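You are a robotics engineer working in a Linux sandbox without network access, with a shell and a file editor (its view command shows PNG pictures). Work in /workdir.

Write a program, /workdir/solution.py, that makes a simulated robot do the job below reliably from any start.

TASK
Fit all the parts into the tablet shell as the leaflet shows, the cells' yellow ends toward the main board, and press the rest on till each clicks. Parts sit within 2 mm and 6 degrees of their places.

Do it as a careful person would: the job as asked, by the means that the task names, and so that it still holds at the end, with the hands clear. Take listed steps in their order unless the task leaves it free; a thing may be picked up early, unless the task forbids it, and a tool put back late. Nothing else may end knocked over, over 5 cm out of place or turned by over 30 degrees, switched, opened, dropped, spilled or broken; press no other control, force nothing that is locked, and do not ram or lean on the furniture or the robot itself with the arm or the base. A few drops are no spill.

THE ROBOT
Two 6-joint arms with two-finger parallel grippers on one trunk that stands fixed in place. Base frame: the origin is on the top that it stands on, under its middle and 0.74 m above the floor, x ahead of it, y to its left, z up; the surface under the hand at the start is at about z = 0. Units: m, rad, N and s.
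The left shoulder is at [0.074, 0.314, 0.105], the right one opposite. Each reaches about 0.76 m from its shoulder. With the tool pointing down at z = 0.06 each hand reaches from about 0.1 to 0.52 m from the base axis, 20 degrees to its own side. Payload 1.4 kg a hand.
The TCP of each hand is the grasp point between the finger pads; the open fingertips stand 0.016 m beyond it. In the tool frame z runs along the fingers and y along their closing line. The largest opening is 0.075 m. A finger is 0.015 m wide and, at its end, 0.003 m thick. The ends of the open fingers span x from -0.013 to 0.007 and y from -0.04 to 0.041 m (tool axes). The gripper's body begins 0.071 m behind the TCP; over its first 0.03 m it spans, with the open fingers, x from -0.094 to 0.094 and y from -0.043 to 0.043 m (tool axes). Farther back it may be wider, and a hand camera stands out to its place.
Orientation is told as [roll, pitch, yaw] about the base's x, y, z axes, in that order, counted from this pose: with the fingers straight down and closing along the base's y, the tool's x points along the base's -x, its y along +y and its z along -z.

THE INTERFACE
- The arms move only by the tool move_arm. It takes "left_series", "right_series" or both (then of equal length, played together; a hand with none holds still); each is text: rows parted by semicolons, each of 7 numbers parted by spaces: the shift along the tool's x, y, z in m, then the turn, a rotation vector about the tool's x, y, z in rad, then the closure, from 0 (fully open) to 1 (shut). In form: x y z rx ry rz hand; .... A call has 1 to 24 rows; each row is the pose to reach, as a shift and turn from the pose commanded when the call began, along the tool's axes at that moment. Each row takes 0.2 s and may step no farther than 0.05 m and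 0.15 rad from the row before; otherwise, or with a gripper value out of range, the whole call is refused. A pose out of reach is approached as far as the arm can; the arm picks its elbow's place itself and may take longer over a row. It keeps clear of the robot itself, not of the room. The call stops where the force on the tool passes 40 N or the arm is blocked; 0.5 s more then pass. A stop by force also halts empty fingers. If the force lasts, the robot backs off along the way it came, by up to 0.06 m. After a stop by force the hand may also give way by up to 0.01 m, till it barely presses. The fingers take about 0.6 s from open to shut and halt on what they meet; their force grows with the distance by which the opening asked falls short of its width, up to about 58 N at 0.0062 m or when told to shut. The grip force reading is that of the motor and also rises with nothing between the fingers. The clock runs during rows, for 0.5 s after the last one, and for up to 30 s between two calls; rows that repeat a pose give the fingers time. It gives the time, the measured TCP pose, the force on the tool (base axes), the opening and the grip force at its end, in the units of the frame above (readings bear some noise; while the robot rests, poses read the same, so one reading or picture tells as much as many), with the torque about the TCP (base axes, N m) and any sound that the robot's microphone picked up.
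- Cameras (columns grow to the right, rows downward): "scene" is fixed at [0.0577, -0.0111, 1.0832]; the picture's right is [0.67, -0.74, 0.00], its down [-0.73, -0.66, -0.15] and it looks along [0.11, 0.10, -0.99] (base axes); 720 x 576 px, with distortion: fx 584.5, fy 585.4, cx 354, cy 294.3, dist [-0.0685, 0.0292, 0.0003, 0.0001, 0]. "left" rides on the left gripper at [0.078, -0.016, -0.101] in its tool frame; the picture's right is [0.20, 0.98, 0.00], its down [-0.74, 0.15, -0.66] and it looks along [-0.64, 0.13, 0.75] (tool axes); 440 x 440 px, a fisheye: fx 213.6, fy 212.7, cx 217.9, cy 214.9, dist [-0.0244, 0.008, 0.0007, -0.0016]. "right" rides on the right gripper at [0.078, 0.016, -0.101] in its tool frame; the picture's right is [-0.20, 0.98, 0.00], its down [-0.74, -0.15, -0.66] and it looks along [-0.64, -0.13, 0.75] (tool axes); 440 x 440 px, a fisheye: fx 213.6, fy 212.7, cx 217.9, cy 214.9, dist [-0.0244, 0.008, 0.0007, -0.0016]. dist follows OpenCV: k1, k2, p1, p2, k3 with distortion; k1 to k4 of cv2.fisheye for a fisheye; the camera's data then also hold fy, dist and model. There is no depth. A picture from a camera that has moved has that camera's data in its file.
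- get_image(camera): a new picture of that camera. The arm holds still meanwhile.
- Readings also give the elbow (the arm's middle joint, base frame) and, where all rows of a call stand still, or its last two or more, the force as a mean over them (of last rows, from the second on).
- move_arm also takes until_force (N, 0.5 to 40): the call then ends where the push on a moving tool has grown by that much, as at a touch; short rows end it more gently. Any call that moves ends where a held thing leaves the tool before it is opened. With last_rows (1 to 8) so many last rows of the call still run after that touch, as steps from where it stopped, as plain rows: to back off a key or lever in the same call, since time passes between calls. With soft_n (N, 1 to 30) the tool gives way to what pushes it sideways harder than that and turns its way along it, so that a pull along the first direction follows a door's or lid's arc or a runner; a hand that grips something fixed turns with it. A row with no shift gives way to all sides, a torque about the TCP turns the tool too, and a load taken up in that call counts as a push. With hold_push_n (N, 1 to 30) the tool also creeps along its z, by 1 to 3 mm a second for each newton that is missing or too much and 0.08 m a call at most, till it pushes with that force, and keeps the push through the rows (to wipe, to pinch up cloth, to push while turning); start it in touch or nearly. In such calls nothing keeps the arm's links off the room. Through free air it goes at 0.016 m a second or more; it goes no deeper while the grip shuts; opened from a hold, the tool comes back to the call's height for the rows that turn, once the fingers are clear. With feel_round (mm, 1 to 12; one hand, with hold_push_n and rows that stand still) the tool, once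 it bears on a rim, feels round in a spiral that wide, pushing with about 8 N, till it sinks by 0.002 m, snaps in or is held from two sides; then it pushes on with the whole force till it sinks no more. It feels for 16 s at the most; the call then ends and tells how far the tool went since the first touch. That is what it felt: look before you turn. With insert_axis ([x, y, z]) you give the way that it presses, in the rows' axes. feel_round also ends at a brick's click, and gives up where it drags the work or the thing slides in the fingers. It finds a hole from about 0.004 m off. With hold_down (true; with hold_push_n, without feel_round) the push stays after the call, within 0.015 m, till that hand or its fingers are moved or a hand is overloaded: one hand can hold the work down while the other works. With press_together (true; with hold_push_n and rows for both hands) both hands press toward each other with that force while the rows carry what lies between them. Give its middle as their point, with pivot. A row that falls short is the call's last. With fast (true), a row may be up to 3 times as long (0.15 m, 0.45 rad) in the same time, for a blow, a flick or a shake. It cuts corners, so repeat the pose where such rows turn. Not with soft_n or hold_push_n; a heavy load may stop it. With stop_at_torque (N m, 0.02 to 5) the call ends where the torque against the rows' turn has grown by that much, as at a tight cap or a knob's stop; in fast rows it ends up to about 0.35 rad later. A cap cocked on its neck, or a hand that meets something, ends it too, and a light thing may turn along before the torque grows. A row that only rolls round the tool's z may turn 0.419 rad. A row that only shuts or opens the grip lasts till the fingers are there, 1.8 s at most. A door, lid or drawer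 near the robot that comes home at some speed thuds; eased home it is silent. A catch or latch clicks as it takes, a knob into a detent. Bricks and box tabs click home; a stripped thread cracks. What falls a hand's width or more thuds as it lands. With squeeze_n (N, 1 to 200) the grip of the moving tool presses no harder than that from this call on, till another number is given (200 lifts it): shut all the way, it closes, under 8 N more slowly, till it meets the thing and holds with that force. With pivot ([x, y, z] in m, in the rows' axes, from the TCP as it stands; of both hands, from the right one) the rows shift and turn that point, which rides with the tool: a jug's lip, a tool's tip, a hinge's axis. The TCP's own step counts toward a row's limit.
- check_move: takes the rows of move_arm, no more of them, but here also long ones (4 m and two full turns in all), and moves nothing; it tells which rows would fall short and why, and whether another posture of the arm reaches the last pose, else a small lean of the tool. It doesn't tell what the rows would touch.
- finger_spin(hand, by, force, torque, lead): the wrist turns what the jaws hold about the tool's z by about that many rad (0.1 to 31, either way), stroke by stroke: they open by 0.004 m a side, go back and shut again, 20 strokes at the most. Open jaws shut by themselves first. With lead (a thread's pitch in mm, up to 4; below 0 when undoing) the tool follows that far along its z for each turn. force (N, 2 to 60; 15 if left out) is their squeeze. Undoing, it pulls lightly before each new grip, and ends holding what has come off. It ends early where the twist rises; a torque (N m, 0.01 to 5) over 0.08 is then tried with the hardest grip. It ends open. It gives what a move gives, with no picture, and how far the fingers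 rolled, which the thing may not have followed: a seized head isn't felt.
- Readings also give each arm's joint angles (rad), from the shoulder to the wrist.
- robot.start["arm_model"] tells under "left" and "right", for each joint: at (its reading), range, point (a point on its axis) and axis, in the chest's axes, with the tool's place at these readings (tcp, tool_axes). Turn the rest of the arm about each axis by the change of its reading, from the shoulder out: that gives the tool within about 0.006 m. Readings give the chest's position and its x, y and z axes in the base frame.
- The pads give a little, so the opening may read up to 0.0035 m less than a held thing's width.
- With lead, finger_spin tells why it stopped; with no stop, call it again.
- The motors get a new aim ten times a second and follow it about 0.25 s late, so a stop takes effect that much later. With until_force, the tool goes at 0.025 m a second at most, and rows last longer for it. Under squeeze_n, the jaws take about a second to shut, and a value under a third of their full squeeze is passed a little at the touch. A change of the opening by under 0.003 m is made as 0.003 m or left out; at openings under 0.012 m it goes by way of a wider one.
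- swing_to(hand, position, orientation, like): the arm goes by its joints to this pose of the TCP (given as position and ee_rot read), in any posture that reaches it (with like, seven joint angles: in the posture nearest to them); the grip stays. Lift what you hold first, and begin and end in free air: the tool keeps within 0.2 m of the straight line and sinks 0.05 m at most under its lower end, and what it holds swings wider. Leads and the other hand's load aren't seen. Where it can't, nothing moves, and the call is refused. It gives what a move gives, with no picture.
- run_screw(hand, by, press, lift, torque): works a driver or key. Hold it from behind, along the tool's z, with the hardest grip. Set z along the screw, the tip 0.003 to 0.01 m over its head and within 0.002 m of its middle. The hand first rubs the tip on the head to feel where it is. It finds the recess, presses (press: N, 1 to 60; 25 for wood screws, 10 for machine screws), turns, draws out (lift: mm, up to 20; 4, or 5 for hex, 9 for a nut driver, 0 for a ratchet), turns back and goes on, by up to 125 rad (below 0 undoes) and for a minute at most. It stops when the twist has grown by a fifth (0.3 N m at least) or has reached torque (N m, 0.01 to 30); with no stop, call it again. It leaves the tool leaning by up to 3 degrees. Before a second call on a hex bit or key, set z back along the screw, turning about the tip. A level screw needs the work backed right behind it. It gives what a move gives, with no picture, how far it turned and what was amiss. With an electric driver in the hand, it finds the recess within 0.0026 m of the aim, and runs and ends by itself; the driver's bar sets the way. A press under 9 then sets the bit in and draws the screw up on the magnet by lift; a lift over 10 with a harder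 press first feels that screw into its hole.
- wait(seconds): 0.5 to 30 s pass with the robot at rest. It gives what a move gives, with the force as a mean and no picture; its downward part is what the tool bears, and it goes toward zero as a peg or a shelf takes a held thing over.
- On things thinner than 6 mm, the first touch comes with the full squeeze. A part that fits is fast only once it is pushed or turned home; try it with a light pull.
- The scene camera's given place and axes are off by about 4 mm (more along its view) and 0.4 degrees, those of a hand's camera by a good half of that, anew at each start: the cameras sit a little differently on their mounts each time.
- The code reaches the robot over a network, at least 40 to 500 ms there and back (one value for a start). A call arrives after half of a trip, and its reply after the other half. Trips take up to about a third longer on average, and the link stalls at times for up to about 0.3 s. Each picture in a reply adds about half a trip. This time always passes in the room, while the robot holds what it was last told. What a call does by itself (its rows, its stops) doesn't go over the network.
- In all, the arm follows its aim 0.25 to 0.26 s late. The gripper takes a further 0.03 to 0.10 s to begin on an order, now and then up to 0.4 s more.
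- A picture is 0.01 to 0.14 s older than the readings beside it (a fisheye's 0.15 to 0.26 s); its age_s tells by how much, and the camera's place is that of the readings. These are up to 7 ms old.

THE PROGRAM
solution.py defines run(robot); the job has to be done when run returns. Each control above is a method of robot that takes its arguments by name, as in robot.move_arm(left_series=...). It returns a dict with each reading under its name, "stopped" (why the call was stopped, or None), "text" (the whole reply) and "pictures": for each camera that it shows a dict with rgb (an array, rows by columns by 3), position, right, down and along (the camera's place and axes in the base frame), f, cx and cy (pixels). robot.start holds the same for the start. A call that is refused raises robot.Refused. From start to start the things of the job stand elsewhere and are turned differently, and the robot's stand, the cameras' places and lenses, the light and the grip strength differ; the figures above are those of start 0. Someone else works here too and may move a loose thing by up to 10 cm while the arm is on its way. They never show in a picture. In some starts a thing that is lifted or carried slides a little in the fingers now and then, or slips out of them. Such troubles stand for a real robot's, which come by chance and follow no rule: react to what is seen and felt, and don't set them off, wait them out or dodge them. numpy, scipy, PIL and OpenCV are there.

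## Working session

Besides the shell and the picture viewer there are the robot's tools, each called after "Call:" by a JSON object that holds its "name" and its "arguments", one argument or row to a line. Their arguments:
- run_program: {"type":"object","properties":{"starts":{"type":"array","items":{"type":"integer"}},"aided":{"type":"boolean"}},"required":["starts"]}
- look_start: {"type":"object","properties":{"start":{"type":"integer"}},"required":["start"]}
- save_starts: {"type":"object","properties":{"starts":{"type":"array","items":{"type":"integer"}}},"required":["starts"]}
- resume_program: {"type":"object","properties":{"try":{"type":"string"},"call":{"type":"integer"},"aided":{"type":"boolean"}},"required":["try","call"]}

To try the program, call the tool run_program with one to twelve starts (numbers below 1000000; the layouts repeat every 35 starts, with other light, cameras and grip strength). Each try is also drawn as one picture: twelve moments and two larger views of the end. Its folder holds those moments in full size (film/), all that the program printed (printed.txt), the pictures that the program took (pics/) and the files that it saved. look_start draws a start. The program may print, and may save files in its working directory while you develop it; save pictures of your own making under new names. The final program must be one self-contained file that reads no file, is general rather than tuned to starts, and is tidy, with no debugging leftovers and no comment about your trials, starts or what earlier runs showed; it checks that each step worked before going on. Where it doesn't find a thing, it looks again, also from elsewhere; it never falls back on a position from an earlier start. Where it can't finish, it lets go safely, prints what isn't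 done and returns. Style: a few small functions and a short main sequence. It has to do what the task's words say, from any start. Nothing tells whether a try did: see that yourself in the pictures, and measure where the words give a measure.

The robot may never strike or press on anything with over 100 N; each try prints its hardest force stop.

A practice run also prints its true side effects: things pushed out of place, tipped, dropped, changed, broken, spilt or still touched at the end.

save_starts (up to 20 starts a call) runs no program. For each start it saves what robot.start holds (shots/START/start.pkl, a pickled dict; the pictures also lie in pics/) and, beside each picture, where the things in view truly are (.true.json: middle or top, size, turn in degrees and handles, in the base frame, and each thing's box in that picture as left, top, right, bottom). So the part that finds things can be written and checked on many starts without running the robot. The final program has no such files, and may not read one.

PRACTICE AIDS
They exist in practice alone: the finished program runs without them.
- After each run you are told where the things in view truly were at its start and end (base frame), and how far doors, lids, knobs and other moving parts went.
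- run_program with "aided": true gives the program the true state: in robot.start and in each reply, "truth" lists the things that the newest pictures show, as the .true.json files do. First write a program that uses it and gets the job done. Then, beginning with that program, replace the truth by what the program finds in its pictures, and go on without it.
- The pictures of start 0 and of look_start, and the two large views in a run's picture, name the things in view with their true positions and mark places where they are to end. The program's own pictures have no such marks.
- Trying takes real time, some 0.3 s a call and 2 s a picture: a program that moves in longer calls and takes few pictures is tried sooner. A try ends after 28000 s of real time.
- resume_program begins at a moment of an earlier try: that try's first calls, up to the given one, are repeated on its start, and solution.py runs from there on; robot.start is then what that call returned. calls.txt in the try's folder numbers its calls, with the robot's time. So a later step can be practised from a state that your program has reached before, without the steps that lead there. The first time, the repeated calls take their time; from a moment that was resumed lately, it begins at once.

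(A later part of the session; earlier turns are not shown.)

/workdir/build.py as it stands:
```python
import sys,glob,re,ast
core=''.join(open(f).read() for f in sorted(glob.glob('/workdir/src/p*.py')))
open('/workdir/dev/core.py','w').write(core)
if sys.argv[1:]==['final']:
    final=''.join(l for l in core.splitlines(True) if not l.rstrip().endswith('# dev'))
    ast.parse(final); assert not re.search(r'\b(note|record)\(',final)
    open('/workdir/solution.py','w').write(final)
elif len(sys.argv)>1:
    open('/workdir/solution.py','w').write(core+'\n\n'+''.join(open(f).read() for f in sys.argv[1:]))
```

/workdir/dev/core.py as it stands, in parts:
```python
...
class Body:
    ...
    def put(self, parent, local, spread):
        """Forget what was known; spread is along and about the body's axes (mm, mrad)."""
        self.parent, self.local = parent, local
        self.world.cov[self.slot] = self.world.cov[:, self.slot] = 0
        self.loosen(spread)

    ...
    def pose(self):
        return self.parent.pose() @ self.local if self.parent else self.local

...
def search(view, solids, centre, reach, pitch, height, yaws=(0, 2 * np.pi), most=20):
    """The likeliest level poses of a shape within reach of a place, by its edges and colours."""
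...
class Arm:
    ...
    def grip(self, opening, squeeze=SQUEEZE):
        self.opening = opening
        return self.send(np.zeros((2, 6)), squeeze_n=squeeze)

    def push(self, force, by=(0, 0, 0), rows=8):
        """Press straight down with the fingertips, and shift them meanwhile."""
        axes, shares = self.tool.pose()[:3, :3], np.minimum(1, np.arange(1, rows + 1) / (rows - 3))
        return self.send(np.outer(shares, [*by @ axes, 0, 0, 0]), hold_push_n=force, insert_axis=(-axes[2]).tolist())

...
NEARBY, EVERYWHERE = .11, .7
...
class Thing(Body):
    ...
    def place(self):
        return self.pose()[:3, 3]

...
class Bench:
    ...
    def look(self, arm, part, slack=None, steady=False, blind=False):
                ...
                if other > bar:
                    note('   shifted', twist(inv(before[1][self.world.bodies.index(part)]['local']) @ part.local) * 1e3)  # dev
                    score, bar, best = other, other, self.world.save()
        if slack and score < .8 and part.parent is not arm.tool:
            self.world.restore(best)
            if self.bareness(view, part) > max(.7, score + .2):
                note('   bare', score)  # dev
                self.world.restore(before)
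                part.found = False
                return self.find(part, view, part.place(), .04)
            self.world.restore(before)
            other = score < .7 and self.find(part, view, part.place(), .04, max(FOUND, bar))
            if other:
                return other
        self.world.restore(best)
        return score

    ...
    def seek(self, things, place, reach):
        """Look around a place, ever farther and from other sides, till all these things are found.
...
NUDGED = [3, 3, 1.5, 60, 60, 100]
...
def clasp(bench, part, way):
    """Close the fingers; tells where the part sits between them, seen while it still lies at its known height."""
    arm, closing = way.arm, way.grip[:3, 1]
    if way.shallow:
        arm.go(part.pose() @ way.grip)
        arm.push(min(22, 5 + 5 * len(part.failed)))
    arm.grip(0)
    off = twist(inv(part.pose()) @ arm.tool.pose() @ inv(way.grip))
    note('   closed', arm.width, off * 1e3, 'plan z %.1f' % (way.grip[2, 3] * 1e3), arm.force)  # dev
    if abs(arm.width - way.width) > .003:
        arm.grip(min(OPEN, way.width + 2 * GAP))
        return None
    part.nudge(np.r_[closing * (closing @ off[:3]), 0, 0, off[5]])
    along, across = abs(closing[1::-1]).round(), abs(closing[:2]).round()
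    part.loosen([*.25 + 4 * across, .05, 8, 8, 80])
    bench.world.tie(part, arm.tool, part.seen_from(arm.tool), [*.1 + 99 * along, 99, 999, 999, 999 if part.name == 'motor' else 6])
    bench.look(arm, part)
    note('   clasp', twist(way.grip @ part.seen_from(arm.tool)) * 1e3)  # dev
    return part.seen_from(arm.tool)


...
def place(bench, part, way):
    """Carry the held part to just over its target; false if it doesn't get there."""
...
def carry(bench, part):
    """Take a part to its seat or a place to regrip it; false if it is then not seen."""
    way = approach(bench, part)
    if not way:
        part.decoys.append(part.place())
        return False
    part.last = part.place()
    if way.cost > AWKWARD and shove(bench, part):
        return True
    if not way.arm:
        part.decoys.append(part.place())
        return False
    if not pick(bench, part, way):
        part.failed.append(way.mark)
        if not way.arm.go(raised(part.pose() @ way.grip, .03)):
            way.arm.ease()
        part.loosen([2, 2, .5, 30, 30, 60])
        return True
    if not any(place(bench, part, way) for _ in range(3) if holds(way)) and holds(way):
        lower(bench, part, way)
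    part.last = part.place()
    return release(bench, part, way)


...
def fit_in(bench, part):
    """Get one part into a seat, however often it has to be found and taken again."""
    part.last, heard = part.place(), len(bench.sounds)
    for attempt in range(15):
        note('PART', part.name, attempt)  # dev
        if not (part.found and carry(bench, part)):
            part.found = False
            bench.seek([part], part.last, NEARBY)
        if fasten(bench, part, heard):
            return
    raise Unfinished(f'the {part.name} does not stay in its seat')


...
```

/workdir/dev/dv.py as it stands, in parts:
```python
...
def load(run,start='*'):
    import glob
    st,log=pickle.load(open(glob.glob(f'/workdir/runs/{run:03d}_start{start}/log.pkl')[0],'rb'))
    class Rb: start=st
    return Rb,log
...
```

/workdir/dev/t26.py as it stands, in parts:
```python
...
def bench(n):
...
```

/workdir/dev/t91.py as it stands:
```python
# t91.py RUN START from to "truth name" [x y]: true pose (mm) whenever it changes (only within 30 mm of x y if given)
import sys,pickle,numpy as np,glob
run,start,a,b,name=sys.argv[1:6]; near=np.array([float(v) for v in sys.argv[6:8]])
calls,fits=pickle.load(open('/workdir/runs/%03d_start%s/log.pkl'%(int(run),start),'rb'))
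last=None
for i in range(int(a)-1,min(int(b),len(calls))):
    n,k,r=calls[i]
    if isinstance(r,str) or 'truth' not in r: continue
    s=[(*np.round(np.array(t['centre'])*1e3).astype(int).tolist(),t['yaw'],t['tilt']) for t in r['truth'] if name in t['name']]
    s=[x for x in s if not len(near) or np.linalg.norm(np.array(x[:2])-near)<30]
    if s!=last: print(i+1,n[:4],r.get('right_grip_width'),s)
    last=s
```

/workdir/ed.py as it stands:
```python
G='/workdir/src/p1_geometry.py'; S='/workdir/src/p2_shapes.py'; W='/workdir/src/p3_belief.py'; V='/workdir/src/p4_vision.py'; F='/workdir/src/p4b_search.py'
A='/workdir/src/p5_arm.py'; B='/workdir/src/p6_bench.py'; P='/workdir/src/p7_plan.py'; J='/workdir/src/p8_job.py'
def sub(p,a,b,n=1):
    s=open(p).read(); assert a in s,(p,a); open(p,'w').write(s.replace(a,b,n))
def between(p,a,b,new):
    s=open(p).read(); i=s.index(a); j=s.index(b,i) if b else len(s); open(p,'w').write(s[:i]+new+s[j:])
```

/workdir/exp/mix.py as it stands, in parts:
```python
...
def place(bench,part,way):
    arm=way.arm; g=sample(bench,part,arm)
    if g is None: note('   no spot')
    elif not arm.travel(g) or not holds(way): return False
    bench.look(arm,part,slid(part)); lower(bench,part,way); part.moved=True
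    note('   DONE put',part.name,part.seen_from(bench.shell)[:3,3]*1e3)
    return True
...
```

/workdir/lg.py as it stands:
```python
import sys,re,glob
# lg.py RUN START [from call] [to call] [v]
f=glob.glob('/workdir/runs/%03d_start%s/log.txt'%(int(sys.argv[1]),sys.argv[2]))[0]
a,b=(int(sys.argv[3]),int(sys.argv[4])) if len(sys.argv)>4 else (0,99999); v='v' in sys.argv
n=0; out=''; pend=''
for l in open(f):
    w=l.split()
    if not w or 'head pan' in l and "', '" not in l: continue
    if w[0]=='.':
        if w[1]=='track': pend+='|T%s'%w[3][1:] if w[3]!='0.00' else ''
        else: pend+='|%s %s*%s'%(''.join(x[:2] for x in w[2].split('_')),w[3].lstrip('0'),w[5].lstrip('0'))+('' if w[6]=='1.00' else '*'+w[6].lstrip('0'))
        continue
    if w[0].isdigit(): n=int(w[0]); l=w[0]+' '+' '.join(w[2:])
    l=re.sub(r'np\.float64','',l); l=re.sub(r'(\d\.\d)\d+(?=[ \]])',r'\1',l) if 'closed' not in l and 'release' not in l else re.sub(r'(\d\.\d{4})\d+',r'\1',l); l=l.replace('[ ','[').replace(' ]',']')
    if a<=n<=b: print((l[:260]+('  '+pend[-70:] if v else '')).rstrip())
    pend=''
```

```bash
cd /workdir && python3 lg.py 050 354 1000 1172 | cut -c1-190
```

```text
1003 miss [-1. 1.4 0.9 -7.4 8.2 -8.1] 0.59
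1005 miss [-0.9 -1.3 -1.6 9.0 -0.8 0.2] 0.61
1007 miss [-0.7 0.9 0.2 -5.9 2.4 -0.5] 0.59
1008 closed 0.0152 [-1.2 -1.49 -1.18 -9.14 -1.61 0.93] plan z -2.5 [1.3 -0.4 0.7]
1009 clasp [0.8 -0.0 1.3 8.6 5.8 0.1]
1012 in hand [0.81 0.04 1.35 4.54 -0.03 0.76] release 0.0057 0.63
1014 miss [0.5 -0.5 -3.1 -5.3 -4.2 -0.5] 0.00
1016 miss [1.1 -1.1 -2.4 -6.4 -5.6 -0.5] 0.00
1018 miss [0.1 -0.1 0.3 -2.0 -0.8 0.3] 0.00
1018 drop [0.0 -0.1 6.0 -2.0 -0.8 0.3]
1021 lies [-0.4 -0.1 1.3 0.4 -2.6 1.1]
1025 laid [-0.4 -0.1 1.2 1.1 -3.7 -0.1]
1027 miss [0. -0.3 -1.3 3.4 -2.6 -0.1] 0.65
1029 press (0, 0) 13 [0.7 1. 10.8] []
1030 press (0, 0) 22 [-0.1 -0.4 17.8] ['snap']
1034 DONE long can [-0.1 -0.0 0.0 0.0 -0.0 0.3]
1034 PART short can 0
1034 plan 2.2 right lean 0.0 (0, 2, np.False_) False [22. 54. 21.9]
1041 miss [1.0 0.9 1.2 -1.8 6.4 25.1] 0.21
1043 miss [-0.6 -0.8 -0.2 -5.0 3.5 -2.0] 0.23
1044 closed 0.0152 [-0.4 0.96 0.11 -6.13 -3.86 4.79] plan z -2.8 [0. -0.3 1.3]
1045 clasp [0.5 -0.0 -0.0 7.1 6.8 0.3]
1048 in hand [0.63 -0.08 -0.48 18.16 26.34 1.99] release 0.0038 0.31
1050 miss [0.2 -1.2 -1.4 2.8 4.0 3.6] 0.00
1052 miss [0.4 -1.5 1.8 -2.9 -1.7 0.2] 0.00
1054 miss [0.4 -1.5 1.8 -3.4 -2.3 0.5] 0.00
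1056 miss [0.5 -1.5 1.6 -4.0 -2.7 0.4] 0.00
1058 miss [0.6 -1.5 1.6 -4.1 -2.5 0.3] 0.00
1060 miss [0.6 -1.5 1.5 -4.0 -2.6 0.3] 0.00
1062 miss [0.6 -1.4 1.5 -4.2 -2.7 0.5] 0.00
1064 miss [0.7 -1.4 1.5 -4.4 -2.8 0.5] 0.00
1066 miss [0.7 -1.4 1.4 -4.7 -2.9 0.5] 0.00
1068 miss [1.8 -1.4 -0.5 -6.2 -4.5 -1.3] 0.00
1069 late [0. -0.0 0. 0.0 -0.0 0.]
1073 in hand [0.56 -0.23 -0.31 12.86 19.98 -6.17] release 0.0039 0.29
1075 miss [-1.5 3.4 -0.8 12.8 8.3 5.3] 0.00
1077 miss [0.2 0.5 -2.4 -2.6 -3.8 -1.6] 0.00
1079 miss [-2.8 3.5 -1.0 11.7 11.8 -1.7] 0.00
1081 miss [2.1 -1.5 -0.3 -6.2 -6.3 1.0] 0.00
1083 miss [0.1 0.3 -0.9 0.9 -0.2 -5.4] 0.00
1083 drop [0.1 0.3 3. 0.9 -0.2 -5.4]
1086 lies [0.0 0.8 0.8 -2.1 -12.1 18.8]
1090 laid [0.1 0.8 0.8 -1.7 -19.6 40.3]
1092 miss [0.4 -2.6 3.2 1.7 -0.4 -2.7] 0.46
1094 miss [2.3 0.3 1.4 -6.3 6.2 3.2] 0.41
1096 miss [-1.3 -2.3 -1.3 8.7 -8.5 -2.4] 0.54
1098 miss [0.9 0.3 1.4 -0.2 0.2 -2.3] 0.58
1100 press (0, 0) 13 [-1.3 0.2 11.2] []
1101 press (0, 0) 22 [-2.1 -0.2 19.5] []
1102 press (0, 0) 30 [-3.8 -1.6 26.] []
1103 press (0, 0) 30 [-3.8 -1.2 29.1] []
1108 centre [0.4 0.5 0.] right (0, 2, np.False_) False
1110 bare 0.4523809523809524
1113 shifted [-8.1 0.2 0.9 3.1 29.7 -69.6]
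1113 shifted [-8.1 0.2 0.9 2.3 28.6 -68.7]
1113 centred [-7.7 0.2 1.4 -14.2 -4.1 -0.7]
1113 PART short can 1
1116 lead [372.1 -23.8 21.8]
1125 lead [366.7 87.1 23.]
1137 settled [1.1 -0.1]
1137 found short can score 0.6 [366.6 86.9 23.2] -179.63545169439124
1137 lies [-119.0 -5.7 1.5 0.4 -0.6 -1559.5]
1137 PART short can 2
1137 plan 8.2 left lean -0.1 (1, 0, np.False_) True [22. 54. 21.9]
1145 bare 0.6
1148 lead [371.5 -23.0 22.8]
1157 settled [-2.2 10.4]
1157 found short can score 0.5 [372.4 -23.7 21.4] 89.46804978745392
1157 lies [-8.2 0.6 -0.1 -4.8 14.7 3136.9]
1157 PART short can 3
1169 settled [-0.6 6.7]
1169 found short can score 0.6 [372. -23.1 21.6] 89.22837602855968
1169 lies [-8.6 0.3 0.1 -2.2 8.7 3132.5]
1169 PART short can 4
1172 lead [371.9 -23.4 21.9]
```

```bash
cd /workdir && awk '/ 1034 .*PART short/{f=1} /^1048 /{f=0} f' runs/050_start354/log.txt | cut -c1-110; cd dev; cat t100.py | head -40; python3 t91.py 050 354 1034 1120 "short shield can" 2>&1 | tail -30 | cut -c1-150
```

```text
import sys
from rl import *
R=Run(int(sys.argv[1]),int(sys.argv[2])); ims=[]
for call in map(int,sys.argv[3:]):
    fs=[f for f in R.fits if f[1].get('call')==call and f[0]=='match']
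    for f in fs[:1]+fs[1:][-1:]:
        w,v,B,name=R.case(call,f=f)
        eye=v.camera.pose()[:3,3]
        cands=[b for b in B if b.name==name]
        b=min(cands,key=lambda b:norm(b.pose()[:2,3]*1e3-f[5][-2:]))
        if f is fs[0]: ims.append(wire(v,B,[b],pad=12,size=380,draw=False))
        ims.append(wire(v,B,[b],pad=12,size=380))
H=max(i.shape[0] for i in ims); W=max(i.shape[1] for i in ims)
ims=[np.pad(i,((0,H-i.shape[0]),(0,W-i.shape[1]),(0,0))) for i in ims]
n=3
while len(ims)%n: ims.append(ims[0]*0)
cv2.imwrite('/workdir/v/a.png',np.vstack([np.hstack(ims[k:k+n]) for k in range(0,len(ims),n)]))
1034 get_ None [(303, -209, 11, -93.0, 30)]
1044 move 0.0152 [(303, -209, 11, -95.0, 31)]
1046 move 0.0152 [(305, -208, 47, -95.0, 31)]
1047 move 0.0152 [(371, -23, 56, -90.0, 30)]
1049 move 0.0152 [(368, -23, 29, -89.0, 32)]
1051 move 0.0152 [(367, -23, 27, -89.0, 32)]
1053 move 0.0152 [(368, -23, 27, -89.0, 32)]
1055 move 0.0152 [(368, -23, 27, -89.0, 31)]
1063 move 0.0152 [(368, -24, 27, -89.0, 31)]
1067 move 0.0152 [(368, -24, 25, -89.0, 24)]
1072 move 0.0152 [(371, -23, 52, -89.0, 24)]
1074 move 0.0152 [(372, -21, 30, -89.0, 23)]
1076 move 0.0152 [(370, -23, 29, -89.0, 23)]
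1078 move 0.0152 [(373, -20, 25, -89.0, 22)]
1080 move 0.0152 [(368, -25, 26, -89.0, 23)]
1082 move 0.0152 [(369, -23, 25, -89.0, 22)]
1084 move 0.0281 [(369, -24, 22, -90.0, 0)]
```

```bash
cd /workdir/dev && python3 lg.py 050 354 1034 1045 v 2>/dev/null | cut -c1-200; cd ..; python3 lg.py 050 354 1034 1046 v | cut -c1-220; python3 lg.py 050 354 1320 1410 | cut -c1-150; cd dev; rm -f ../v/a.png; python3 t100.py 050 354 1038 1039 1041 1086 1169
```

```text
1034 DONE long can [-0.1 -0.0 0.0 0.0 -0.0 0.3]  |T.97|loca .68*1.00*.67
1034 PART short can 0
1034 plan 2.2 right lean 0.0 (0, 2, np.False_) False [22. 54. 21.9]
1041 miss [1.0 0.9 1.2 -1.8 6.4 25.1] 0.21  shca .19*1.00*.48|shca .27*.00*.00|shca .40*.00|T.83|shca .21*1.00*.00
1043 miss [-0.6 -0.8 -0.2 -5.0 3.5 -2.0] 0.23  |T.80|shca .23*1.00*.00
1044 closed 0.0152 [-0.4 0.96 0.11 -6.13 -3.86 4.79] plan z -2.8 [0. -0.3 1.3]
1045 clasp [0.5 -0.0 -0.0 7.1 6.8 0.3]  |T.82|shca .19*1.00
1322 lead [365.2 87.3 23.6]
1325 found short can score 0.4 [251.3 165.6 6.4] 4.447768054489978
1325 lies [-195.8 -118.4 -15.4 32.8 55.3 1646.7]
1325 PART short can 6
1325 plan 3.0 left lean -0.1 (0, 0, np.False_) True [22. 54. 21.9]
1335 miss [-0.2 0.3 0.2 -22.8 -27.0 30.4] 0.12
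1337 miss [0.3 0.8 0.6 -13.9 15.2 2.3] 0.11
1340 closed 0.0 [0.85 -2.79 1.46 -17.91 -6.41 0.37] plan z -0.6 [-0.1 -0.6 3.2]
1344 lies [-197.3 -119.7 -17.2 7.7 36.3 1673.0]
1344 PART short can 7
1344 plan 6.9 right lean -0.3 (1, 0, np.False_) True [22. 54. 21.9]
1354 miss [-0.5 -0.9 -1.4 -3.6 52.8 12.4] 0.23
1356 miss [4.3 3.2 6.0 10.9 27.2 -4.4] 0.21
1358 miss [0.2 -0.0 2.8 3.4 10.2 2.4] 0.17
1360 miss [0.0 -0.4 0.6 -0.6 6.9 -3.0] 0.09
1363 closed 0.0 [4.4 6.56 -1.15 37.07 -24.19 -2.95] plan z 2.2 [0.2 0.6 3.8]
1367 lies [-198.5 -120.3 -16.1 30.4 82.6 1706.1]
1367 PART short can 8
1367 plan 4.9 left lean -0.1 (0, 0, np.False_) True [22. 54. 21.9]
1377 miss [-0.1 0.6 -1.3 -8.4 -4.3 25.8] 0.19
1379 miss [0.0 -0.3 1.2 -17.6 -2.5 2.0] 0.11
1382 closed 0.0 [2.15 -4.28 -1.8 -31.02 -11.82 -10.62] plan z 0.0 [0.8 0.7 13.7]
1386 lies [-199.2 -121.2 -16.2 10.8 57.5 1681.2]
1386 PART short can 9
1386 plan 5.8 right lean 0.1 (0, 2, np.False_) True [22. 54. 21.9]
1397 miss [0.7 -0.3 -1.7 3.8 6.5 -28.] 0.15
1399 miss [-0.3 -0.8 -0.9 -3.4 -11.1 -14.0] 0.19
1402 closed 0.0 [1.63 -2.15 0.3 18.06 -38.02 -5.12] plan z 0.5 [-2.2 -2.8 10.2]
1406 lies [-203.4 -116.8 -17.0 30.6 59.5 1632.0]
1406 PART short can 10
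1406 plan 14.9 left lean -0.2 (0, 0, np.False_) False [22. 54. 21.9]
```

View /workdir/v/a.png

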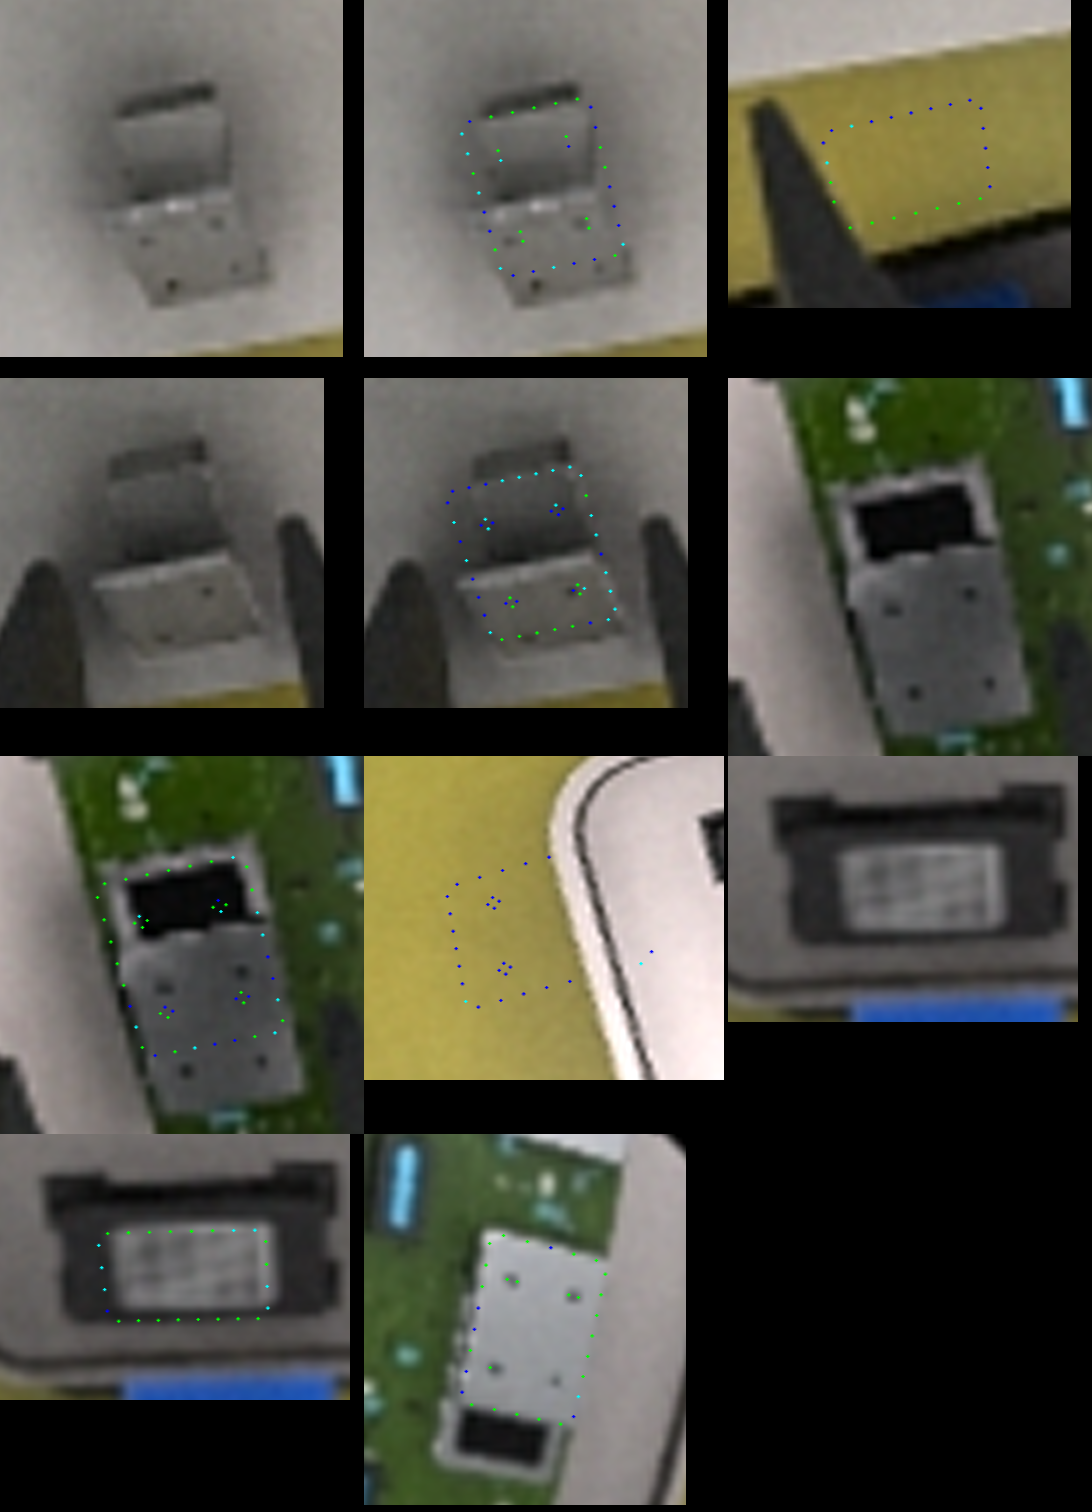

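```bash
cd /workdir && awk '/^1113 .*PART short/{f=1} /^1169 /{f=0} f' runs/050_start354/log.txt | grep -v "match short_can 0.[0-3]" | tr -s ' ' | cut -c1-90 | head -70; cat dev/rl.py | head -70
```

```text
1113 1627 PART short can 1
 . track shell 0.95 476
 . match short_can 0.91 34 1.00 0.46 372 -24
 . match short_can 0.54 23 1.00 0.00 372 13
 . match short_can 0.71 23 1.00 0.16 372 12
1116 1631 lead [372.12 -23.8 21.81]
 . track shell 0.96 491
 . match short_can 0.70 36 1.00 0.18 371 14
 . match short_can 0.50 15 1.00 0.00 269 -110
 . match short_can 0.47 35 0.82 0.44 367 10
 . match short_can 0.63 18 1.00 0.00 270 89
 . track shell 0.88 487
 . match short_can 0.80 14 1.00 0.52 367 87
 . match short_can 0.67 20 1.00 0.09 372 -23
 . match short_can 0.46 12 1.00 0.40 270 89
 . match short_can 0.61 22 1.00 0.00 270 -114
 . match short_can 0.47 16 1.00 0.21 372 13
 . track shell 0.95 439
 . match short_can 0.47 18 1.00 0.00 366 82
 . match short_can 0.70 22 1.00 0.00 269 89
 . match short_can 0.55 19 1.00 0.00 365 95
1125 1644 lead [366.75 87.16 23. ]
 . track shell 0.95 455
 . match short_can 0.55 28 1.00 0.00 271 91
 . match short_can 0.41 38 0.79 0.80 257 -41
 . match short_can 0.81 26 0.00 0.00 361 114
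 . track shell 0.94 398
 . match short_can 0.60 29 1.00 0.00 358 91
 . track shell 0.80 387
 . match short_can 0.84 18 1.00 0.00 270 -109
 . match short_can 0.71 20 1.00 0.00 366 -108
 . match short_can 0.93 14 1.00 0.19 373 -24
 . match short_can 0.73 10 1.00 0.09 369 80
 . match short_can 0.75 11 1.00 0.00 373 8
 . match short_can 0.83 11 1.00 0.00 373 11
 . track shell 0.90 597
 . match short_can 0.76 16 1.00 0.80 367 87
 . match short_can 0.60 14 1.00 0.39 271 86
 . match short_can 0.88 32 1.00 0.38 372 -24
 . match short_can 0.81 20 1.00 0.01 372 15
 . match short_can 0.76 16 1.00 0.80 367 87
1137 1664 settled [ 1.15 -0.17]
1137 1664 found short can score 0.61 [366.65 86.95 23.21] -179.63545169439124
1137 1664 lies [ -119.03 -5.78 1.54 0.47 -0.68 -1559.53]
1137 1664 PART short can 2
1137 1664 plan 8.2 left lean -0.10 (1, 0, np.False_) True [22. 54. 21.9]
 . track shell 0.90 479
 . match short_can 0.60 34 1.00 1.00 366 86
 . match short_can 0.58 44 0.00 0.16 359 121
1145 1685 bare 0.6
 . match short_can 0.74 34 1.00 0.00 366 87
 . match short_can 0.40 44 0.97 0.24 338 122
 . track shell 0.96 339
 . match short_can 0.44 17 1.00 0.00 270 -108
 . match short_can 0.73 36 1.00 0.41 372 -23
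 . match short_can 0.70 45 1.00 0.00 372 17
 . match short_can 0.67 45 1.00 0.00 372 17
1148 1691 lead [371.59 -23.01 22.8 ]
 . track shell 0.96 406
 . match short_can 0.53 46 1.00 0.00 371 18
 . match short_can 0.70 45 1.00 0.28 372 -23
 . match short_can 0.45 46 1.00 0.00 372 17
 . track shell 0.95 524
 . match short_can 0.53 14 1.00 0.00 365 -108
 . match short_can 0.50 19 1.00 0.60 372 -23
 . track shell 0.97 361
 . match short_can 0.59 36 1.00 0.91 373 -24
 . match short_can 0.47 44 0.41 0.15 364 29
 . match short_can 0.43 46 0.28 0.50 352 8
 . match short_can 0.57 36 1.00 0.90 372 -24
from dv import *
import core,glob,json
core.note=print; core.record=lambda *a:0
class Run:
    def __init__(s,run,start):
        s.dir=glob.glob(f'/workdir/runs/{run:03d}_start{start}')[0]; s.calls,s.fits=pickle.load(open(s.dir+'/log.pkl','rb'))
        s.by={}
        for f in s.fits: s.by[f[1].get('call',0)]=f
    def rgb(s,call):
        if not hasattr(s,'files'): s.files=dict(zip([i+1 for i,c in enumerate(s.calls) if c[0]=='get_image'],sorted(glob.glob(s.dir+'/pics/*.png'),key=lambda f:int(f.split('/')[-1].split('_')[0]))[3:]))
        return cv2.imread(s.files[call])[...,::-1].copy()
    def truth(s,call): return s.calls[call-1][2].get('truth')
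    def case(s,call,shapes=None,f=None):
        """world with camera fixed and each body free at its logged pose"""
        what,pic,gain,cam,name,a,bodies=f or s.by[call]; w=World(); C=Camera(w,None,cam,[0]*6); C.gain=gain; B=[]; k=-1
        for n,slot,pose,parent,local in bodies:
            b=Body(w,None,pose,[0]*6,finger_shape(k) if n=='finger' else (shapes or SHAPES)[n]); b.name=b.kind=n; b.was=parent; b.id=slot; B.append(b)
            if n=='finger': k=1
        return w,View({**pic,'rgb':s.rgb(call)},C),B,name
def wire(v,B,wanted,k=4,pad=14,bright=1,draw=True,size=None):
    sk=Sketch(v,B); sk.trace(wanted); sk.compare(2,.25); sk.pull(np.zeros(len(sk.points)),.5)
    uv=v.project(np.concatenate([apply(inv(v.camera.pose())@b.pose(),np.concatenate([s.corners for s in b.solids])) for b in wanted]))
    lo=np.maximum(0,uv.min(0)-pad).astype(int); hi=np.minimum(np.array(v.free.shape[::-1]),uv.max(0)+pad).astype(int)
    if size: k=max(1,int(size/max(hi-lo)))
    return overlay(sk if draw else None,k,(*lo,*hi),v,bright)
```

```bash
cd /workdir && python3 lg.py 050 354 72 178 | cut -c1-210 | grep -v "^[0-9]* miss"; echo; python3 lg.py 050 355 894 1240 | grep -v "^[0-9]* miss" | cut -c1-170
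```

```text
74 PART cell 0
74 plan 2.7 right lean 0.0 (1, 0, np.False_) False [-40. -14. 18.]
83 ! move_arm ["right hand out of reach, approached as far as the arm can: row 2 (row 2: the arm would meet the robot's body; short by 0.0 m and 0.0 rad)"]
85 PART cell 1
85 plan 2.8 right lean -0.1 (0, 2, np.False_) False [-40. -14. 18.]
86 ! check_move ['right hand would fall short: row 7 (row 7: the arm would meet the other arm; short by 0.0 m and 0.0 rad; another posture of the arm reaches the last pose)']
86 plan 2.9 right lean 0.0 (5, 0, np.False_) False [-40. -14. 18.]
87 ! check_move ["right hand would fall short: row 1, 2, 3, 4 (row 1: the arm would meet the robot's body; short by 0.0 m and 0.0 rad; another posture of the arm reaches the last pose)"]
87 plan 2.9 right lean 0.0 (3, 0, np.False_) False [-40. -14. 18.]
88 ! check_move ["right hand would fall short: row 1, 2, 3, 4 (row 1: the arm would meet the robot's body; short by 0.0 m and 0.0 rad; another posture of the arm reaches the last pose)"]
88 plan 3.2 right lean 0.0 (4, 2, np.False_) False [-40. -14. 18.]
89 ! check_move ['right hand would fall short: row 5, 7 (row 5: the arm would meet the other arm; short by 0.0 m and 0.0 rad; another posture of the arm reaches the last pose)']
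89 plan 3.3 left lean 0.1 (0, 0, np.False_) False [-40. -14. 18.]
96 shifted [-1.0 -12.6 -3.3 -14.9 33.7 -132.2]
96 plan 3.3 right lean -0.1 (0, 2, np.False_) True [-40. -14. 18.]
103 shifted [-2.8 12.9 3.8 23.1 -15.2 128.8]
103 plan 3.3 left lean 0.1 (0, 0, np.False_) False [-40. -14. 18.]
110 shifted [0.8 -15.8 -0.9 -16.4 7.8 -125.1]
110 shifted [0.8 -15.8 -0.9 -16.6 7.9 -125.2]
110 plan 3.3 right lean -0.1 (0, 2, np.False_) False [-40. -14. 18.]
117 shifted [-2.7 14.6 2.9 8. -7.9 126.0]
123 ! move_arm ["right hand out of reach, approached as far as the arm can: row 2 (row 2: the arm would meet the robot's body; short by 0.0 m and 0.0 rad)"]
125 late [-0. 0. 0.0 -0.0 -0. -0.0]
129 PART cell 2
129 plan 3.3 left lean 0.1 (0, 0, np.False_) False [-40. -14. 18.]
136 shifted [-0.3 -12.7 -3.4 -17.3 12.8 -129.5]
136 plan 3.4 right lean 0.0 (3, 0, np.False_) False [-40. -14. 18.]
140 ! check_move ["right hand would fall short: row 7, 8, 9, 10, 11 (row 7: the arm would meet the robot's body; short by 0.0 m and 0.0 rad; another posture of the arm reaches the last pose)"]
140 plan 3.4 right lean -0.1 (3, 0, np.False_) False [-40. -14. 18.]
141 ! check_move ["right hand would fall short: row 7, 8, 9, 10 (row 7: the arm would meet the robot's body; short by 0.0 m and 0.0 rad; another posture of the arm reaches the last pose)"]
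141 plan 3.4 right lean 0.1 (3, 0, np.False_) False [-40. -14. 18.]
142 ! check_move ["right hand would fall short: row 7, 8, 9, 10, 11 (row 7: the arm would meet the robot's body; short by 0.0 m and 0.0 rad; another posture of the arm reaches the last pose)"]
142 plan 3.4 right lean 0.1 (5, 0, np.False_) False [40. -14. 18.]
143 ! check_move ["right hand would fall short: row 7, 8, 9, 10, 11 (row 7: the arm would meet the robot's body; short by 0.0 m and 0.0 rad; another posture of the arm reaches the last pose)"]
143 plan 3.5 right lean 0.2 (1, 0, np.True_) False [40. -14. 18.]
144 ! check_move ["right hand would fall short: row 7, 8, 9, 10, 11 (row 7: the arm would meet the robot's body; short by 0.0 m and 0.0 rad; no clear posture reaches the last pose from here; it does with the to
144 plan 3.5 right lean -0.1 (4, 2, np.False_) False [-40. -14. 18.]
148 shifted [-0.2 12.1 2.6 25.1 -19.2 131.7]
148 shifted [-0.2 12.1 2.6 25.2 -19.2 131.7]
148 plan 3.3 left lean 0.1 (0, 0, np.False_) False [-40. -14. 18.]
155 shifted [-1.3 -11.2 -4.2 -22.8 28.8 -132.4]
155 plan 4.0 left lean 0.0 (0, 0, np.False_) True [-40. -14. 18.]
167 closed 0.0655 [1.3 0.16 -1.47 1.17 -10.49 -1.] plan z 1.0 [0.5 1. 14.2]
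168 clasp [-1.0 -0.0 1.6 -1.5 9.2 0.9]
175 DONE put cell [-311.1 180.5 3.7]
175 drop [-271.1 194.5 -14.2 1.6 -25.2 1912.1]

894 DONE short can [0.1 -0.1 0.0 0.0 0.1 -0.3]
894 PART long ribbon 0
894 plan 10.9 right lean -0.4 (0, 0, np.False_) False [0. -13.3 22.9]
908 closed 0.009 [-0.32 -0.36 -1.04 -0.39 0.18 3.17] plan z -2.0 [-0.1 1. 1.2]
909 clasp [-0.1 0.9 1.2 2.8 -3.6 -10.3]
910 ! move_arm ['stopped in row 4 (right hand): the held thing left the tool; the commanded pose is now the measured one']
914 lies [336.5 110.9 -10.3 -5.0 2.2 22.5]
914 PART long ribbon 1
914 plan 12.0 right lean -0.3 (1, 0, np.False_) False [0. -13.3 22.9]
918 shifted [16.4 -4.9 -1.9 -1.4 332.3 -122.0]
931 lead [408.7 -766.5 5.7]
967 settled [0.4 -15.0]
967 found long ribbon score 0.4 [405.6 -764.9 6.0] -94.99561371048694
967 lies [354.0 109.2 -17.1 -15.4 2.3 -83.6]
967 PART long ribbon 2
967 plan 27.1 right lean -0.4 (1, 0, np.False_) True [0. -13.3 22.9]
985 ! move_arm ['right hand out of reach, approached as far as the arm can: row 8 (row 8: joint 3 at its end (1 is at the shoulder); short by 0.0 m and 0.0 rad)']
986 closed 0.0 [9.99 10.04 0.27 84.64 -65.41 0.74] plan z 3.6 [-2.3 3. 3.4]
988 ! move_arm ["right hand out of reach, approached as far as the arm can: row 2 (row 2: the arm can't take that pose from this posture; short by 0.0 m and 0.0 rad)"]
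989 ! move_arm ["right hand out of reach, approached as far as the arm can: row 1 (row 1: the arm can't take that pose from this posture; short by 0.0 m and 0.0 rad)"]
990 ! move_arm ["right hand out of reach, approached as far as the arm can: row 1 (row 1: the arm can't take that pose from this posture; short by 0.0 m and 0.0 rad)"]
991 ! move_arm ["right hand out of reach, approached as far as the arm can: row 1 (row 1: the arm can't take that pose from this posture; short by 0.0 m and 0.0 rad)"]
992 ! move_arm ["right hand out of reach, approached as far as the arm can: row 1 (row 1: the arm can't take that pose from this posture; short by 0.0 m and 0.0 rad)"]
994 lies [355.2 111.4 -18.6 -35.5 189.8 -106.6]
994 PART long ribbon 3
994 plan 35.8 right lean -0.5 (3, 0, np.False_) True [0. -13.3 22.9]
998 shifted [18.1 -2.8 1.2 27.2 -93.8 95.5]
999 lead [380.1 -657.7 14.3]
1002 settled [17.9 13.7]
1002 found long ribbon score 0.9 [408.1 -784.5 0.4] -89.50990641751136
1002 lies [373.6 111.9 -22.9 13.7 -15.3 12.3]
1002 PART long ribbon 4
1002 plan 30.0 right lean -0.5 (0, 0, np.False_) True [0. -13.3 22.9]
1024 closed 0.0 [13.13 7.39 4.31 57.58 -64.23 -0.7] plan z 4.4 [-3.9 4.8 8.4]
1029 lies [374.0 110.3 -22.8 -2.8 -5.6 -9.5]
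1029 PART long ribbon 5
1029 plan 26.1 right lean -0.5 (3, 0, np.False_) True [0. -13.3 22.9]
1033 shifted [19.0 -0.8 1.0 0.6 29.7 -60.6]
1033 plan 19.7 right lean -0.5 (3, 0, np.False_) True [0. -13.3 22.9]
1053 closed 0.0 [-3.5 4.22 -0.53 51.71 6.89 1.35] plan z 3.1 [-4.9 6.5 8.3]
1057 lies [392.6 107.4 -20.9 -4.1 75.4 -74.1]
1057 PART long ribbon 6
1057 plan 23.1 right lean -0.5 (3, 0, np.False_) True [0. -13.3 22.9]
1065 laid [395.5 114.0 -22.1 -3.4 26.2 -25.7]
1068 drag [11. 0. 0.] [0.7 20.9 0.]
1072 lies [395.4 115.8 -22.0 -3.9 23.9 -25.4]
1072 PART long ribbon 7
1072 plan 23.8 right lean -0.5 (3, 0, np.False_) True [0. -13.3 22.9]
1076 shifted [-7.9 -3.8 -0.4 -21.0 20.1 -16.7]
1076 plan 22.0 right lean -0.5 (3, 0, np.False_) True [0. -13.3 22.9]
1084 laid [387.3 113.6 -22.4 0.8 15.2 -39.8]
1097 drag [0. 59. 0.] [-132.8 5.8 0.]
1102 lies [399.1 11.8 -21.9 0.3 -21.8 -30.1]
1102 PART long ribbon 8
1102 plan 19.5 right lean -0.5 (3, 0, np.False_) True [0. -13.3 22.9]
1106 shifted [-23.2 1.0 2.0 -15.3 -15.0 -66.6]
1106 plan 11.1 right lean -0.4 (1, 0, np.False_) True [0. -13.3 22.9]
1126 ! move_arm ['stopped in row 2 (right hand): the held thing left the tool; the commanded pose is now the measured one']
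1126 closed 0.0 [14.42 12.62 5.03 82.78 -74.63 -6.28] plan z 0.7 [0.8 -0.9 0.7]
1130 lies [375.9 16.9 -21.7 -9.0 3.2 -91.5]
1130 PART long ribbon 9
1130 plan 13.4 right lean -0.5 (0, 0, np.False_) True [0. -13.3 22.9]
1134 shifted [18.5 8.0 0.9 -9.4 32.6 -18.1]
1134 plan 16.4 right lean -0.5 (0, 0, np.False_) True [0. -13.3 22.9]
1154 closed 0.0 [10. 10.01 0.57 57.39 -54.67 0.61] plan z 1.9 [-1.3 2.4 6.4]
1159 lies [397.7 24.9 -22.5 -9.4 -11.9 -109.7]
1159 PART long ribbon 10
1159 plan 17.1 right lean -0.5 (3, 0, np.False_) True [0. -13.3 22.9]
1163 shifted [15.2 6.0 1.6 -0.8 41.9 8.1]
1163 plan 19.9 right lean -0.5 (3, 0, np.False_) True [0. -13.3 22.9]
1183 closed 0.0109 [23.5 16.45 5.31 86.19 -99.99 18.31] plan z 2.2 [0.7 -2.2 6.5]
1184 clasp [-0.8 -16.1 0.5 -82.1 109.6 -2.8]
1189 in hand [-0.78 -16.1 0.79 -79.56 110.59 -2.67] release 0.0033 0.44
1197 shifted [-0.7 0.7 1.7 40.3 3.8 -8.1]
1201 drop [0.5 0.5 3.4 8.4 2.3 -2.1]
1204 shifted [2.5 4.3 0.1 1.1 34.3 -45.5]
1204 shifted [2.6 3.5 0.1 -10.1 28.3 -51.1]
1204 lies [3.1 4.0 1.1 -10.1 28.3 -53.3]
1205 centre [3.1 4.0 0.] right (4, 0, np.False_) True
1207 shifted [1.0 9.6 -0.9 47.8 -21.4 19.5]
1215 squeezed 13.2 0.7 [1.6 0.5 3.5 2.1 0.9 0.4]
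1219 centred [1.2 13.1 0.3 29.4 12.9 24.0]
1219 PART long ribbon 11
1219 plan 5.4 right lean 0.3 (2, 0, np.True_) True [0. -13.3 22.9]
1233 closed 0.0016 [3.96 -0.66 -6.06 2.48 -27.73 12.51] plan z 0.2 [4.3 0.3 15.4]
1237 lies [1.4 14.0 -1.1 46.2 31.4 33.2]
1237 PART long ribbon 12
1237 plan 4.8 right lean 0.1 (4, 0, np.False_) True [0. -13.3 22.9]
```

```bash
cd /workdir && cat > /tmp/e.py <<'EOF'
from ed import *
sub(J,"""    part.last = part.place()
    if way.cost""","""    part.last = part.pose()
    if way.cost""")
sub(J,"""    part.last = part.place()
    return release""","""    part.last = part.pose()
    return release""")
sub(J,"part.last, heard = part.place(), len(bench.sounds)","part.last, heard = part.pose(), len(bench.sounds)")
sub(J,"""            part.found = False
            bench.seek([part], part.last, NEARBY)""","""            part.found = False
            part.put(None, part.last, NUDGED)
            bench.seek([part], part.place(), NEARBY)""")
EOF
PYTHONPATH=. python3 /tmp/e.py; cd dev; cat > t126.py <<'EOF'
# shallow grips: force, lean, elbow, drift, success
import glob,re,pickle,numpy as np,sys,collections
rows=[]
for f in sorted(glob.glob('/workdir/runs/0[3-9]*/log.txt')):
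    run=int(f.split('/')[3][:3])
    if run<33 or run in(35,40,41,42,43,47): continue
    try: calls=pickle.load(open(f.replace('log.txt','log.pkl'),'rb'))[0]
    except Exception: continue
    L=[l for l in open(f) if l.split() and l.split()[0].isdigit()]
    for i,l in enumerate(L):
        w=l.split()
        if len(w)<3: continue
        if w[2]=='PART': name=' '.join(w[3:-1])
        if w[2]=='plan': side,lean=w[4],float(w[6])
        if w[2]=='closed':
            c=calls[int(w[0])-2]
            if 'hold_push_n' not in c[1]: continue
            off=np.array(re.search(r'\[(.*?)\]',l)[1].split(),float)
            rest=''.join(L[i+1:i+6]).split('PART')[0]
            ok='clasp' in rest and ('in hand' in rest or 'put' in rest)
            rows.append((name,c[1]['hold_push_n'],lean,c[2][side+'_joint angles'][3],np.hypot(*off[:2]),ok,f.split('/')[3].replace('_start','/'),w[0]))
T=collections.defaultdict(list)
for r in rows: T[(r[1]>5,abs(r[2])>.25,r[3]<1.1)].append(r)
for k in sorted(T): print('hard,lean,stretch',k,len(T[k]),'ok',sum(r[5] for r in T[k]),'drift med %.1f max %.1f'%(np.median([r[4] for r in T[k]]),max(r[4] for r in T[k])))
for r in rows:
    if r[1]>5 or not r[5]: print('%s F%d lean%.1f J3 %.1f d%.0f %s %s:%s'%r,end=' | ')
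EOF
python3 t126.py
```

```text
hard,lean,stretch (False, False, False) 156 ok 146 drift med 1.4 max 8.3
hard,lean,stretch (False, False, True) 1 ok 0 drift med 1.7 max 1.7
hard,lean,stretch (False, True, False) 3 ok 2 drift med 3.2 max 3.2
hard,lean,stretch (False, True, True) 2 ok 2 drift med 3.8 max 5.5
hard,lean,stretch (True, False, False) 43 ok 10 drift med 3.2 max 22.9
hard,lean,stretch (True, False, True) 15 ok 0 drift med 6.0 max 23.8
hard,lean,stretch (True, True, False) 8 ok 1 drift med 5.7 max 10.0
hard,lean,stretch (True, True, True) 6 ok 1 drift med 14.6 max 28.7
spreader F10 lean-0.2 J3 1.0 d3 False 034/312:747 | spreader F15 lean-0.2 J3 0.9 d3 False 034/312:770 | spreader F20 lean-0.3 J3 1.1 d8 False 034/312:821 | spreader F22 lean-0.1 J3 1.0 d7 False 034/312:859 | spreader F22 lean-0.2 J3 1.0 d13 False 034/312:906 | spreader F22 lean-0.2 J3 1.0 d12 False 034/312:931 | short ribbon F20 lean0.0 J3 2.0 d2 True 036/305:1905 | short can F5 lean0.0 J3 1.8 d7 False 036/307:504 | short can F10 lean0.0 J3 1.6 d11 False 036/307:522 | short can F15 lean0.2 J3 1.6 d6 False 036/307:540 | short can F10 lean0.0 J3 1.3 d3 True 036/312:289 | short ribbon F10 lean0.0 J3 1.4 d14 False 036/312:492 | short ribbon F15 lean0.0 J3 1.4 d17 False 036/312:514 | short ribbon F20 lean0.2 J3 1.8 d18 False 036/312:533 | short ribbon F22 lean0.0 J3 1.7 d17 False 036/312:551 | short ribbon F22 lean0.2 J3 1.0 d19 False 036/312:571 | short ribbon F22 lean0.1 J3 1.7 d18 False 036/312:593 | short ribbon F22 lean0.1 J3 1.2 d20 False 036/312:613 | short ribbon F22 lean0.2 J3 1.7 d18 False 036/312:633 | short ribbon F22 lean0.0 J3 1.6 d23 False 036/312:650 | short ribbon F22 lean0.2 J3 1.0 d24 False 036/312:667 | short ribbon F22 lean0.0 J3 1.3 d23 False 036/312:685 | short ribbon F10 lean-0.2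 J3 1.1 d3 False 036/312:773 | short ribbon F10 lean-0.1 J3 1.1 d2 False 036/312:798 | short ribbon F20 lean0.0 J3 1.1 d5 True 036/312:859 | spreader F5 lean0.0 J3 1.5 d8 False 036/312:930 | spreader F10 lean0.1 J3 1.5 d5 False 036/312:951 | spreader F15 lean0.2 J3 1.5 d2 False 036/312:967 | spreader F20 lean0.3 J3 1.7 d3 False 036/312:984 | spreader F22 lean-0.3 J3 1.5 d2 False 036/312:1002 | spreader F22 lean0.0 J3 1.6 d1 False 036/312:1064 | spreader F22 lean0.2 J3 1.5 d3 False 036/312:1082 | spreader F22 lean0.2 J3 1.5 d1 False 036/312:1102 | spreader F22 lean0.0 J3 1.6 d4 False 036/312:1119 | spreader F22 lean0.0 J3 1.5 d1 False 036/312:1135 | spreader F5 lean0.0 J3 1.5 d2 False 037/294:166 | spreader F10 lean0.0 J3 1.5 d0 False 037/294:182 | spreader F15 lean0.0 J3 1.4 d2 False 037/294:204 | spreader F20 lean0.0 J3 1.4 d3 False 037/294:224 | spreader F22 lean0.0 J3 1.6 d3 False 037/294:240 | spreader F22 lean0.1 J3 1.8 d16 False 037/294:257 | spreader F5 lean0.0 J3 1.8 d4 False 037/305:153 | spreader F10 lean0.0 J3 1.9 d3 False 037/305:171 | spreader F15 lean0.0 J3 1.8 d2 False 037/305:187 | spreader F20 lean0.2 J3 1.6 d11 False 037/305:203 | spreader F5 lean-0.2 J3 1.0 d2 False 037/312:73 | spreader F10 lean-0.1 J3 0.9 d7 False 037/312:114 | spreader F15 lean-0.3 J3 1.4 d4 True 037/312:182 | spreader F10 lean-0.2 J3 1.5 d4 True 037/312:276 | spreader F15 lean-0.3 J3 1.4 d7 False 037/312:344 | spreader F20 lean-0.2 J3 1.1 d6 False 037/312:373 | main board F5 lean0.1 J3 2.4 d1 False 038/315:26 | main board F10 lean0.2 J3 2.3 d2 False 038/315:42 | main board F15 lean-0.1 J3 2.6 d1 True 038/315:76 | main board F5 lean0.1 J3 2.4 d0 False 039/350:29 | main board F10 lean-0.2 J3 2.6 d1 True 039/350:47 | main board F5 lean0.1 J3 2.4 d2 False 044/315:26 | main board F10 lean0.2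 J3 2.3 d0 False 044/315:42 | main board F15 lean0.1 J3 2.5 d1 False 044/315:58 | main board F20 lean-0.2 J3 2.6 d2 True 044/315:114 | main board F10 lean0.0 J3 2.3 d1 True 046/334:47 | spreader F10 lean-0.1 J3 1.1 d4 False 046/338:1066 | spreader F15 lean-0.1 J3 1.0 d5 False 046/338:1084 | spreader F20 lean0.0 J3 1.2 d5 False 046/338:1102 | spreader F22 lean-0.1 J3 1.2 d6 False 046/338:1120 | spreader F22 lean0.0 J3 1.1 d4 False 046/338:1144 | spreader F22 lean-0.1 J3 1.1 d7 False 046/338:1166 | spreader F22 lean-0.3 J3 2.6 d10 False 046/338:1188 | main board F5 lean0.0 J3 2.1 d2 False 048/343:42 | cell F5 lean0.3 J3 1.2 d3 False 049/348:168 | cell F5 lean0.0 J3 2.3 d1 False 049/351:180 | cell F15 lean0.0 J3 2.4 d1 True 050/354:167 | short can F5 lean-0.1 J3 2.2 d3 False 050/354:1340 | short can F10 lean-0.4 J3 1.3 d8 False 050/354:1363 | short can F15 lean-0.1 J3 2.2 d5 False 050/354:1382 | short can F20 lean0.1 J3 1.1 d3 False 050/354:1402 | long ribbon F10 lean-0.5 J3 0.4 d14 False 050/355:986 | long ribbon F20 lean-0.6 J3 0.9 d15 False 050/355:1024 | long ribbon F22 lean-0.6 J3 0.8 d5 False 050/355:1053 | long ribbon F22 lean-0.5 J3 0.9 d19 False 050/355:1126 | long ribbon F22 lean-0.6 J3 1.1 d14 False 050/355:1154 | long ribbon F22 lean-0.6 J3 0.9 d29 True 050/355:1183 | long ribbon F22 lean0.3 J3 1.6 d4 False 050/355:1233 | long ribbon F22 lean0.1 J3 1.7 d2 True 050/355:1249 | 
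```

```bash
cd /workdir && cat > /tmp/e.py <<'EOF'
from ed import *
sub(J,"arm.push(min(22, 5 + 5 * len(part.failed)))","arm.push(min(5 + 5 * len(part.failed), 4 / max(.18, abs(way.grip[2, 0]))))")
EOF
PYTHONPATH=. python3 /tmp/e.py; sed -i "s/    note('   DONE put',part.name,part.seen_from(bench.shell)\[:3,3\]\*1e3)/    note('   DONE put',part.name,part.seen_from(bench.shell)[:3,3]*1e3)/" exp/mix.py; sed -i "s/c~?t?d~?p{0,3}P?\\\\+\$/c~?t?(d~?p{0,3}P?\\\\+|\\\\+d( f)*)\$/" ls.py; tail -1 ls.py; python3 build.py exp/main.py exp/mix.py
```

```text
    print(s,'|',' | '.join(o for o in out if not re.search(r':\w+ [LR][0-6] c~?t?d~?p{0,3}P?\+$',o))[:1100])
```

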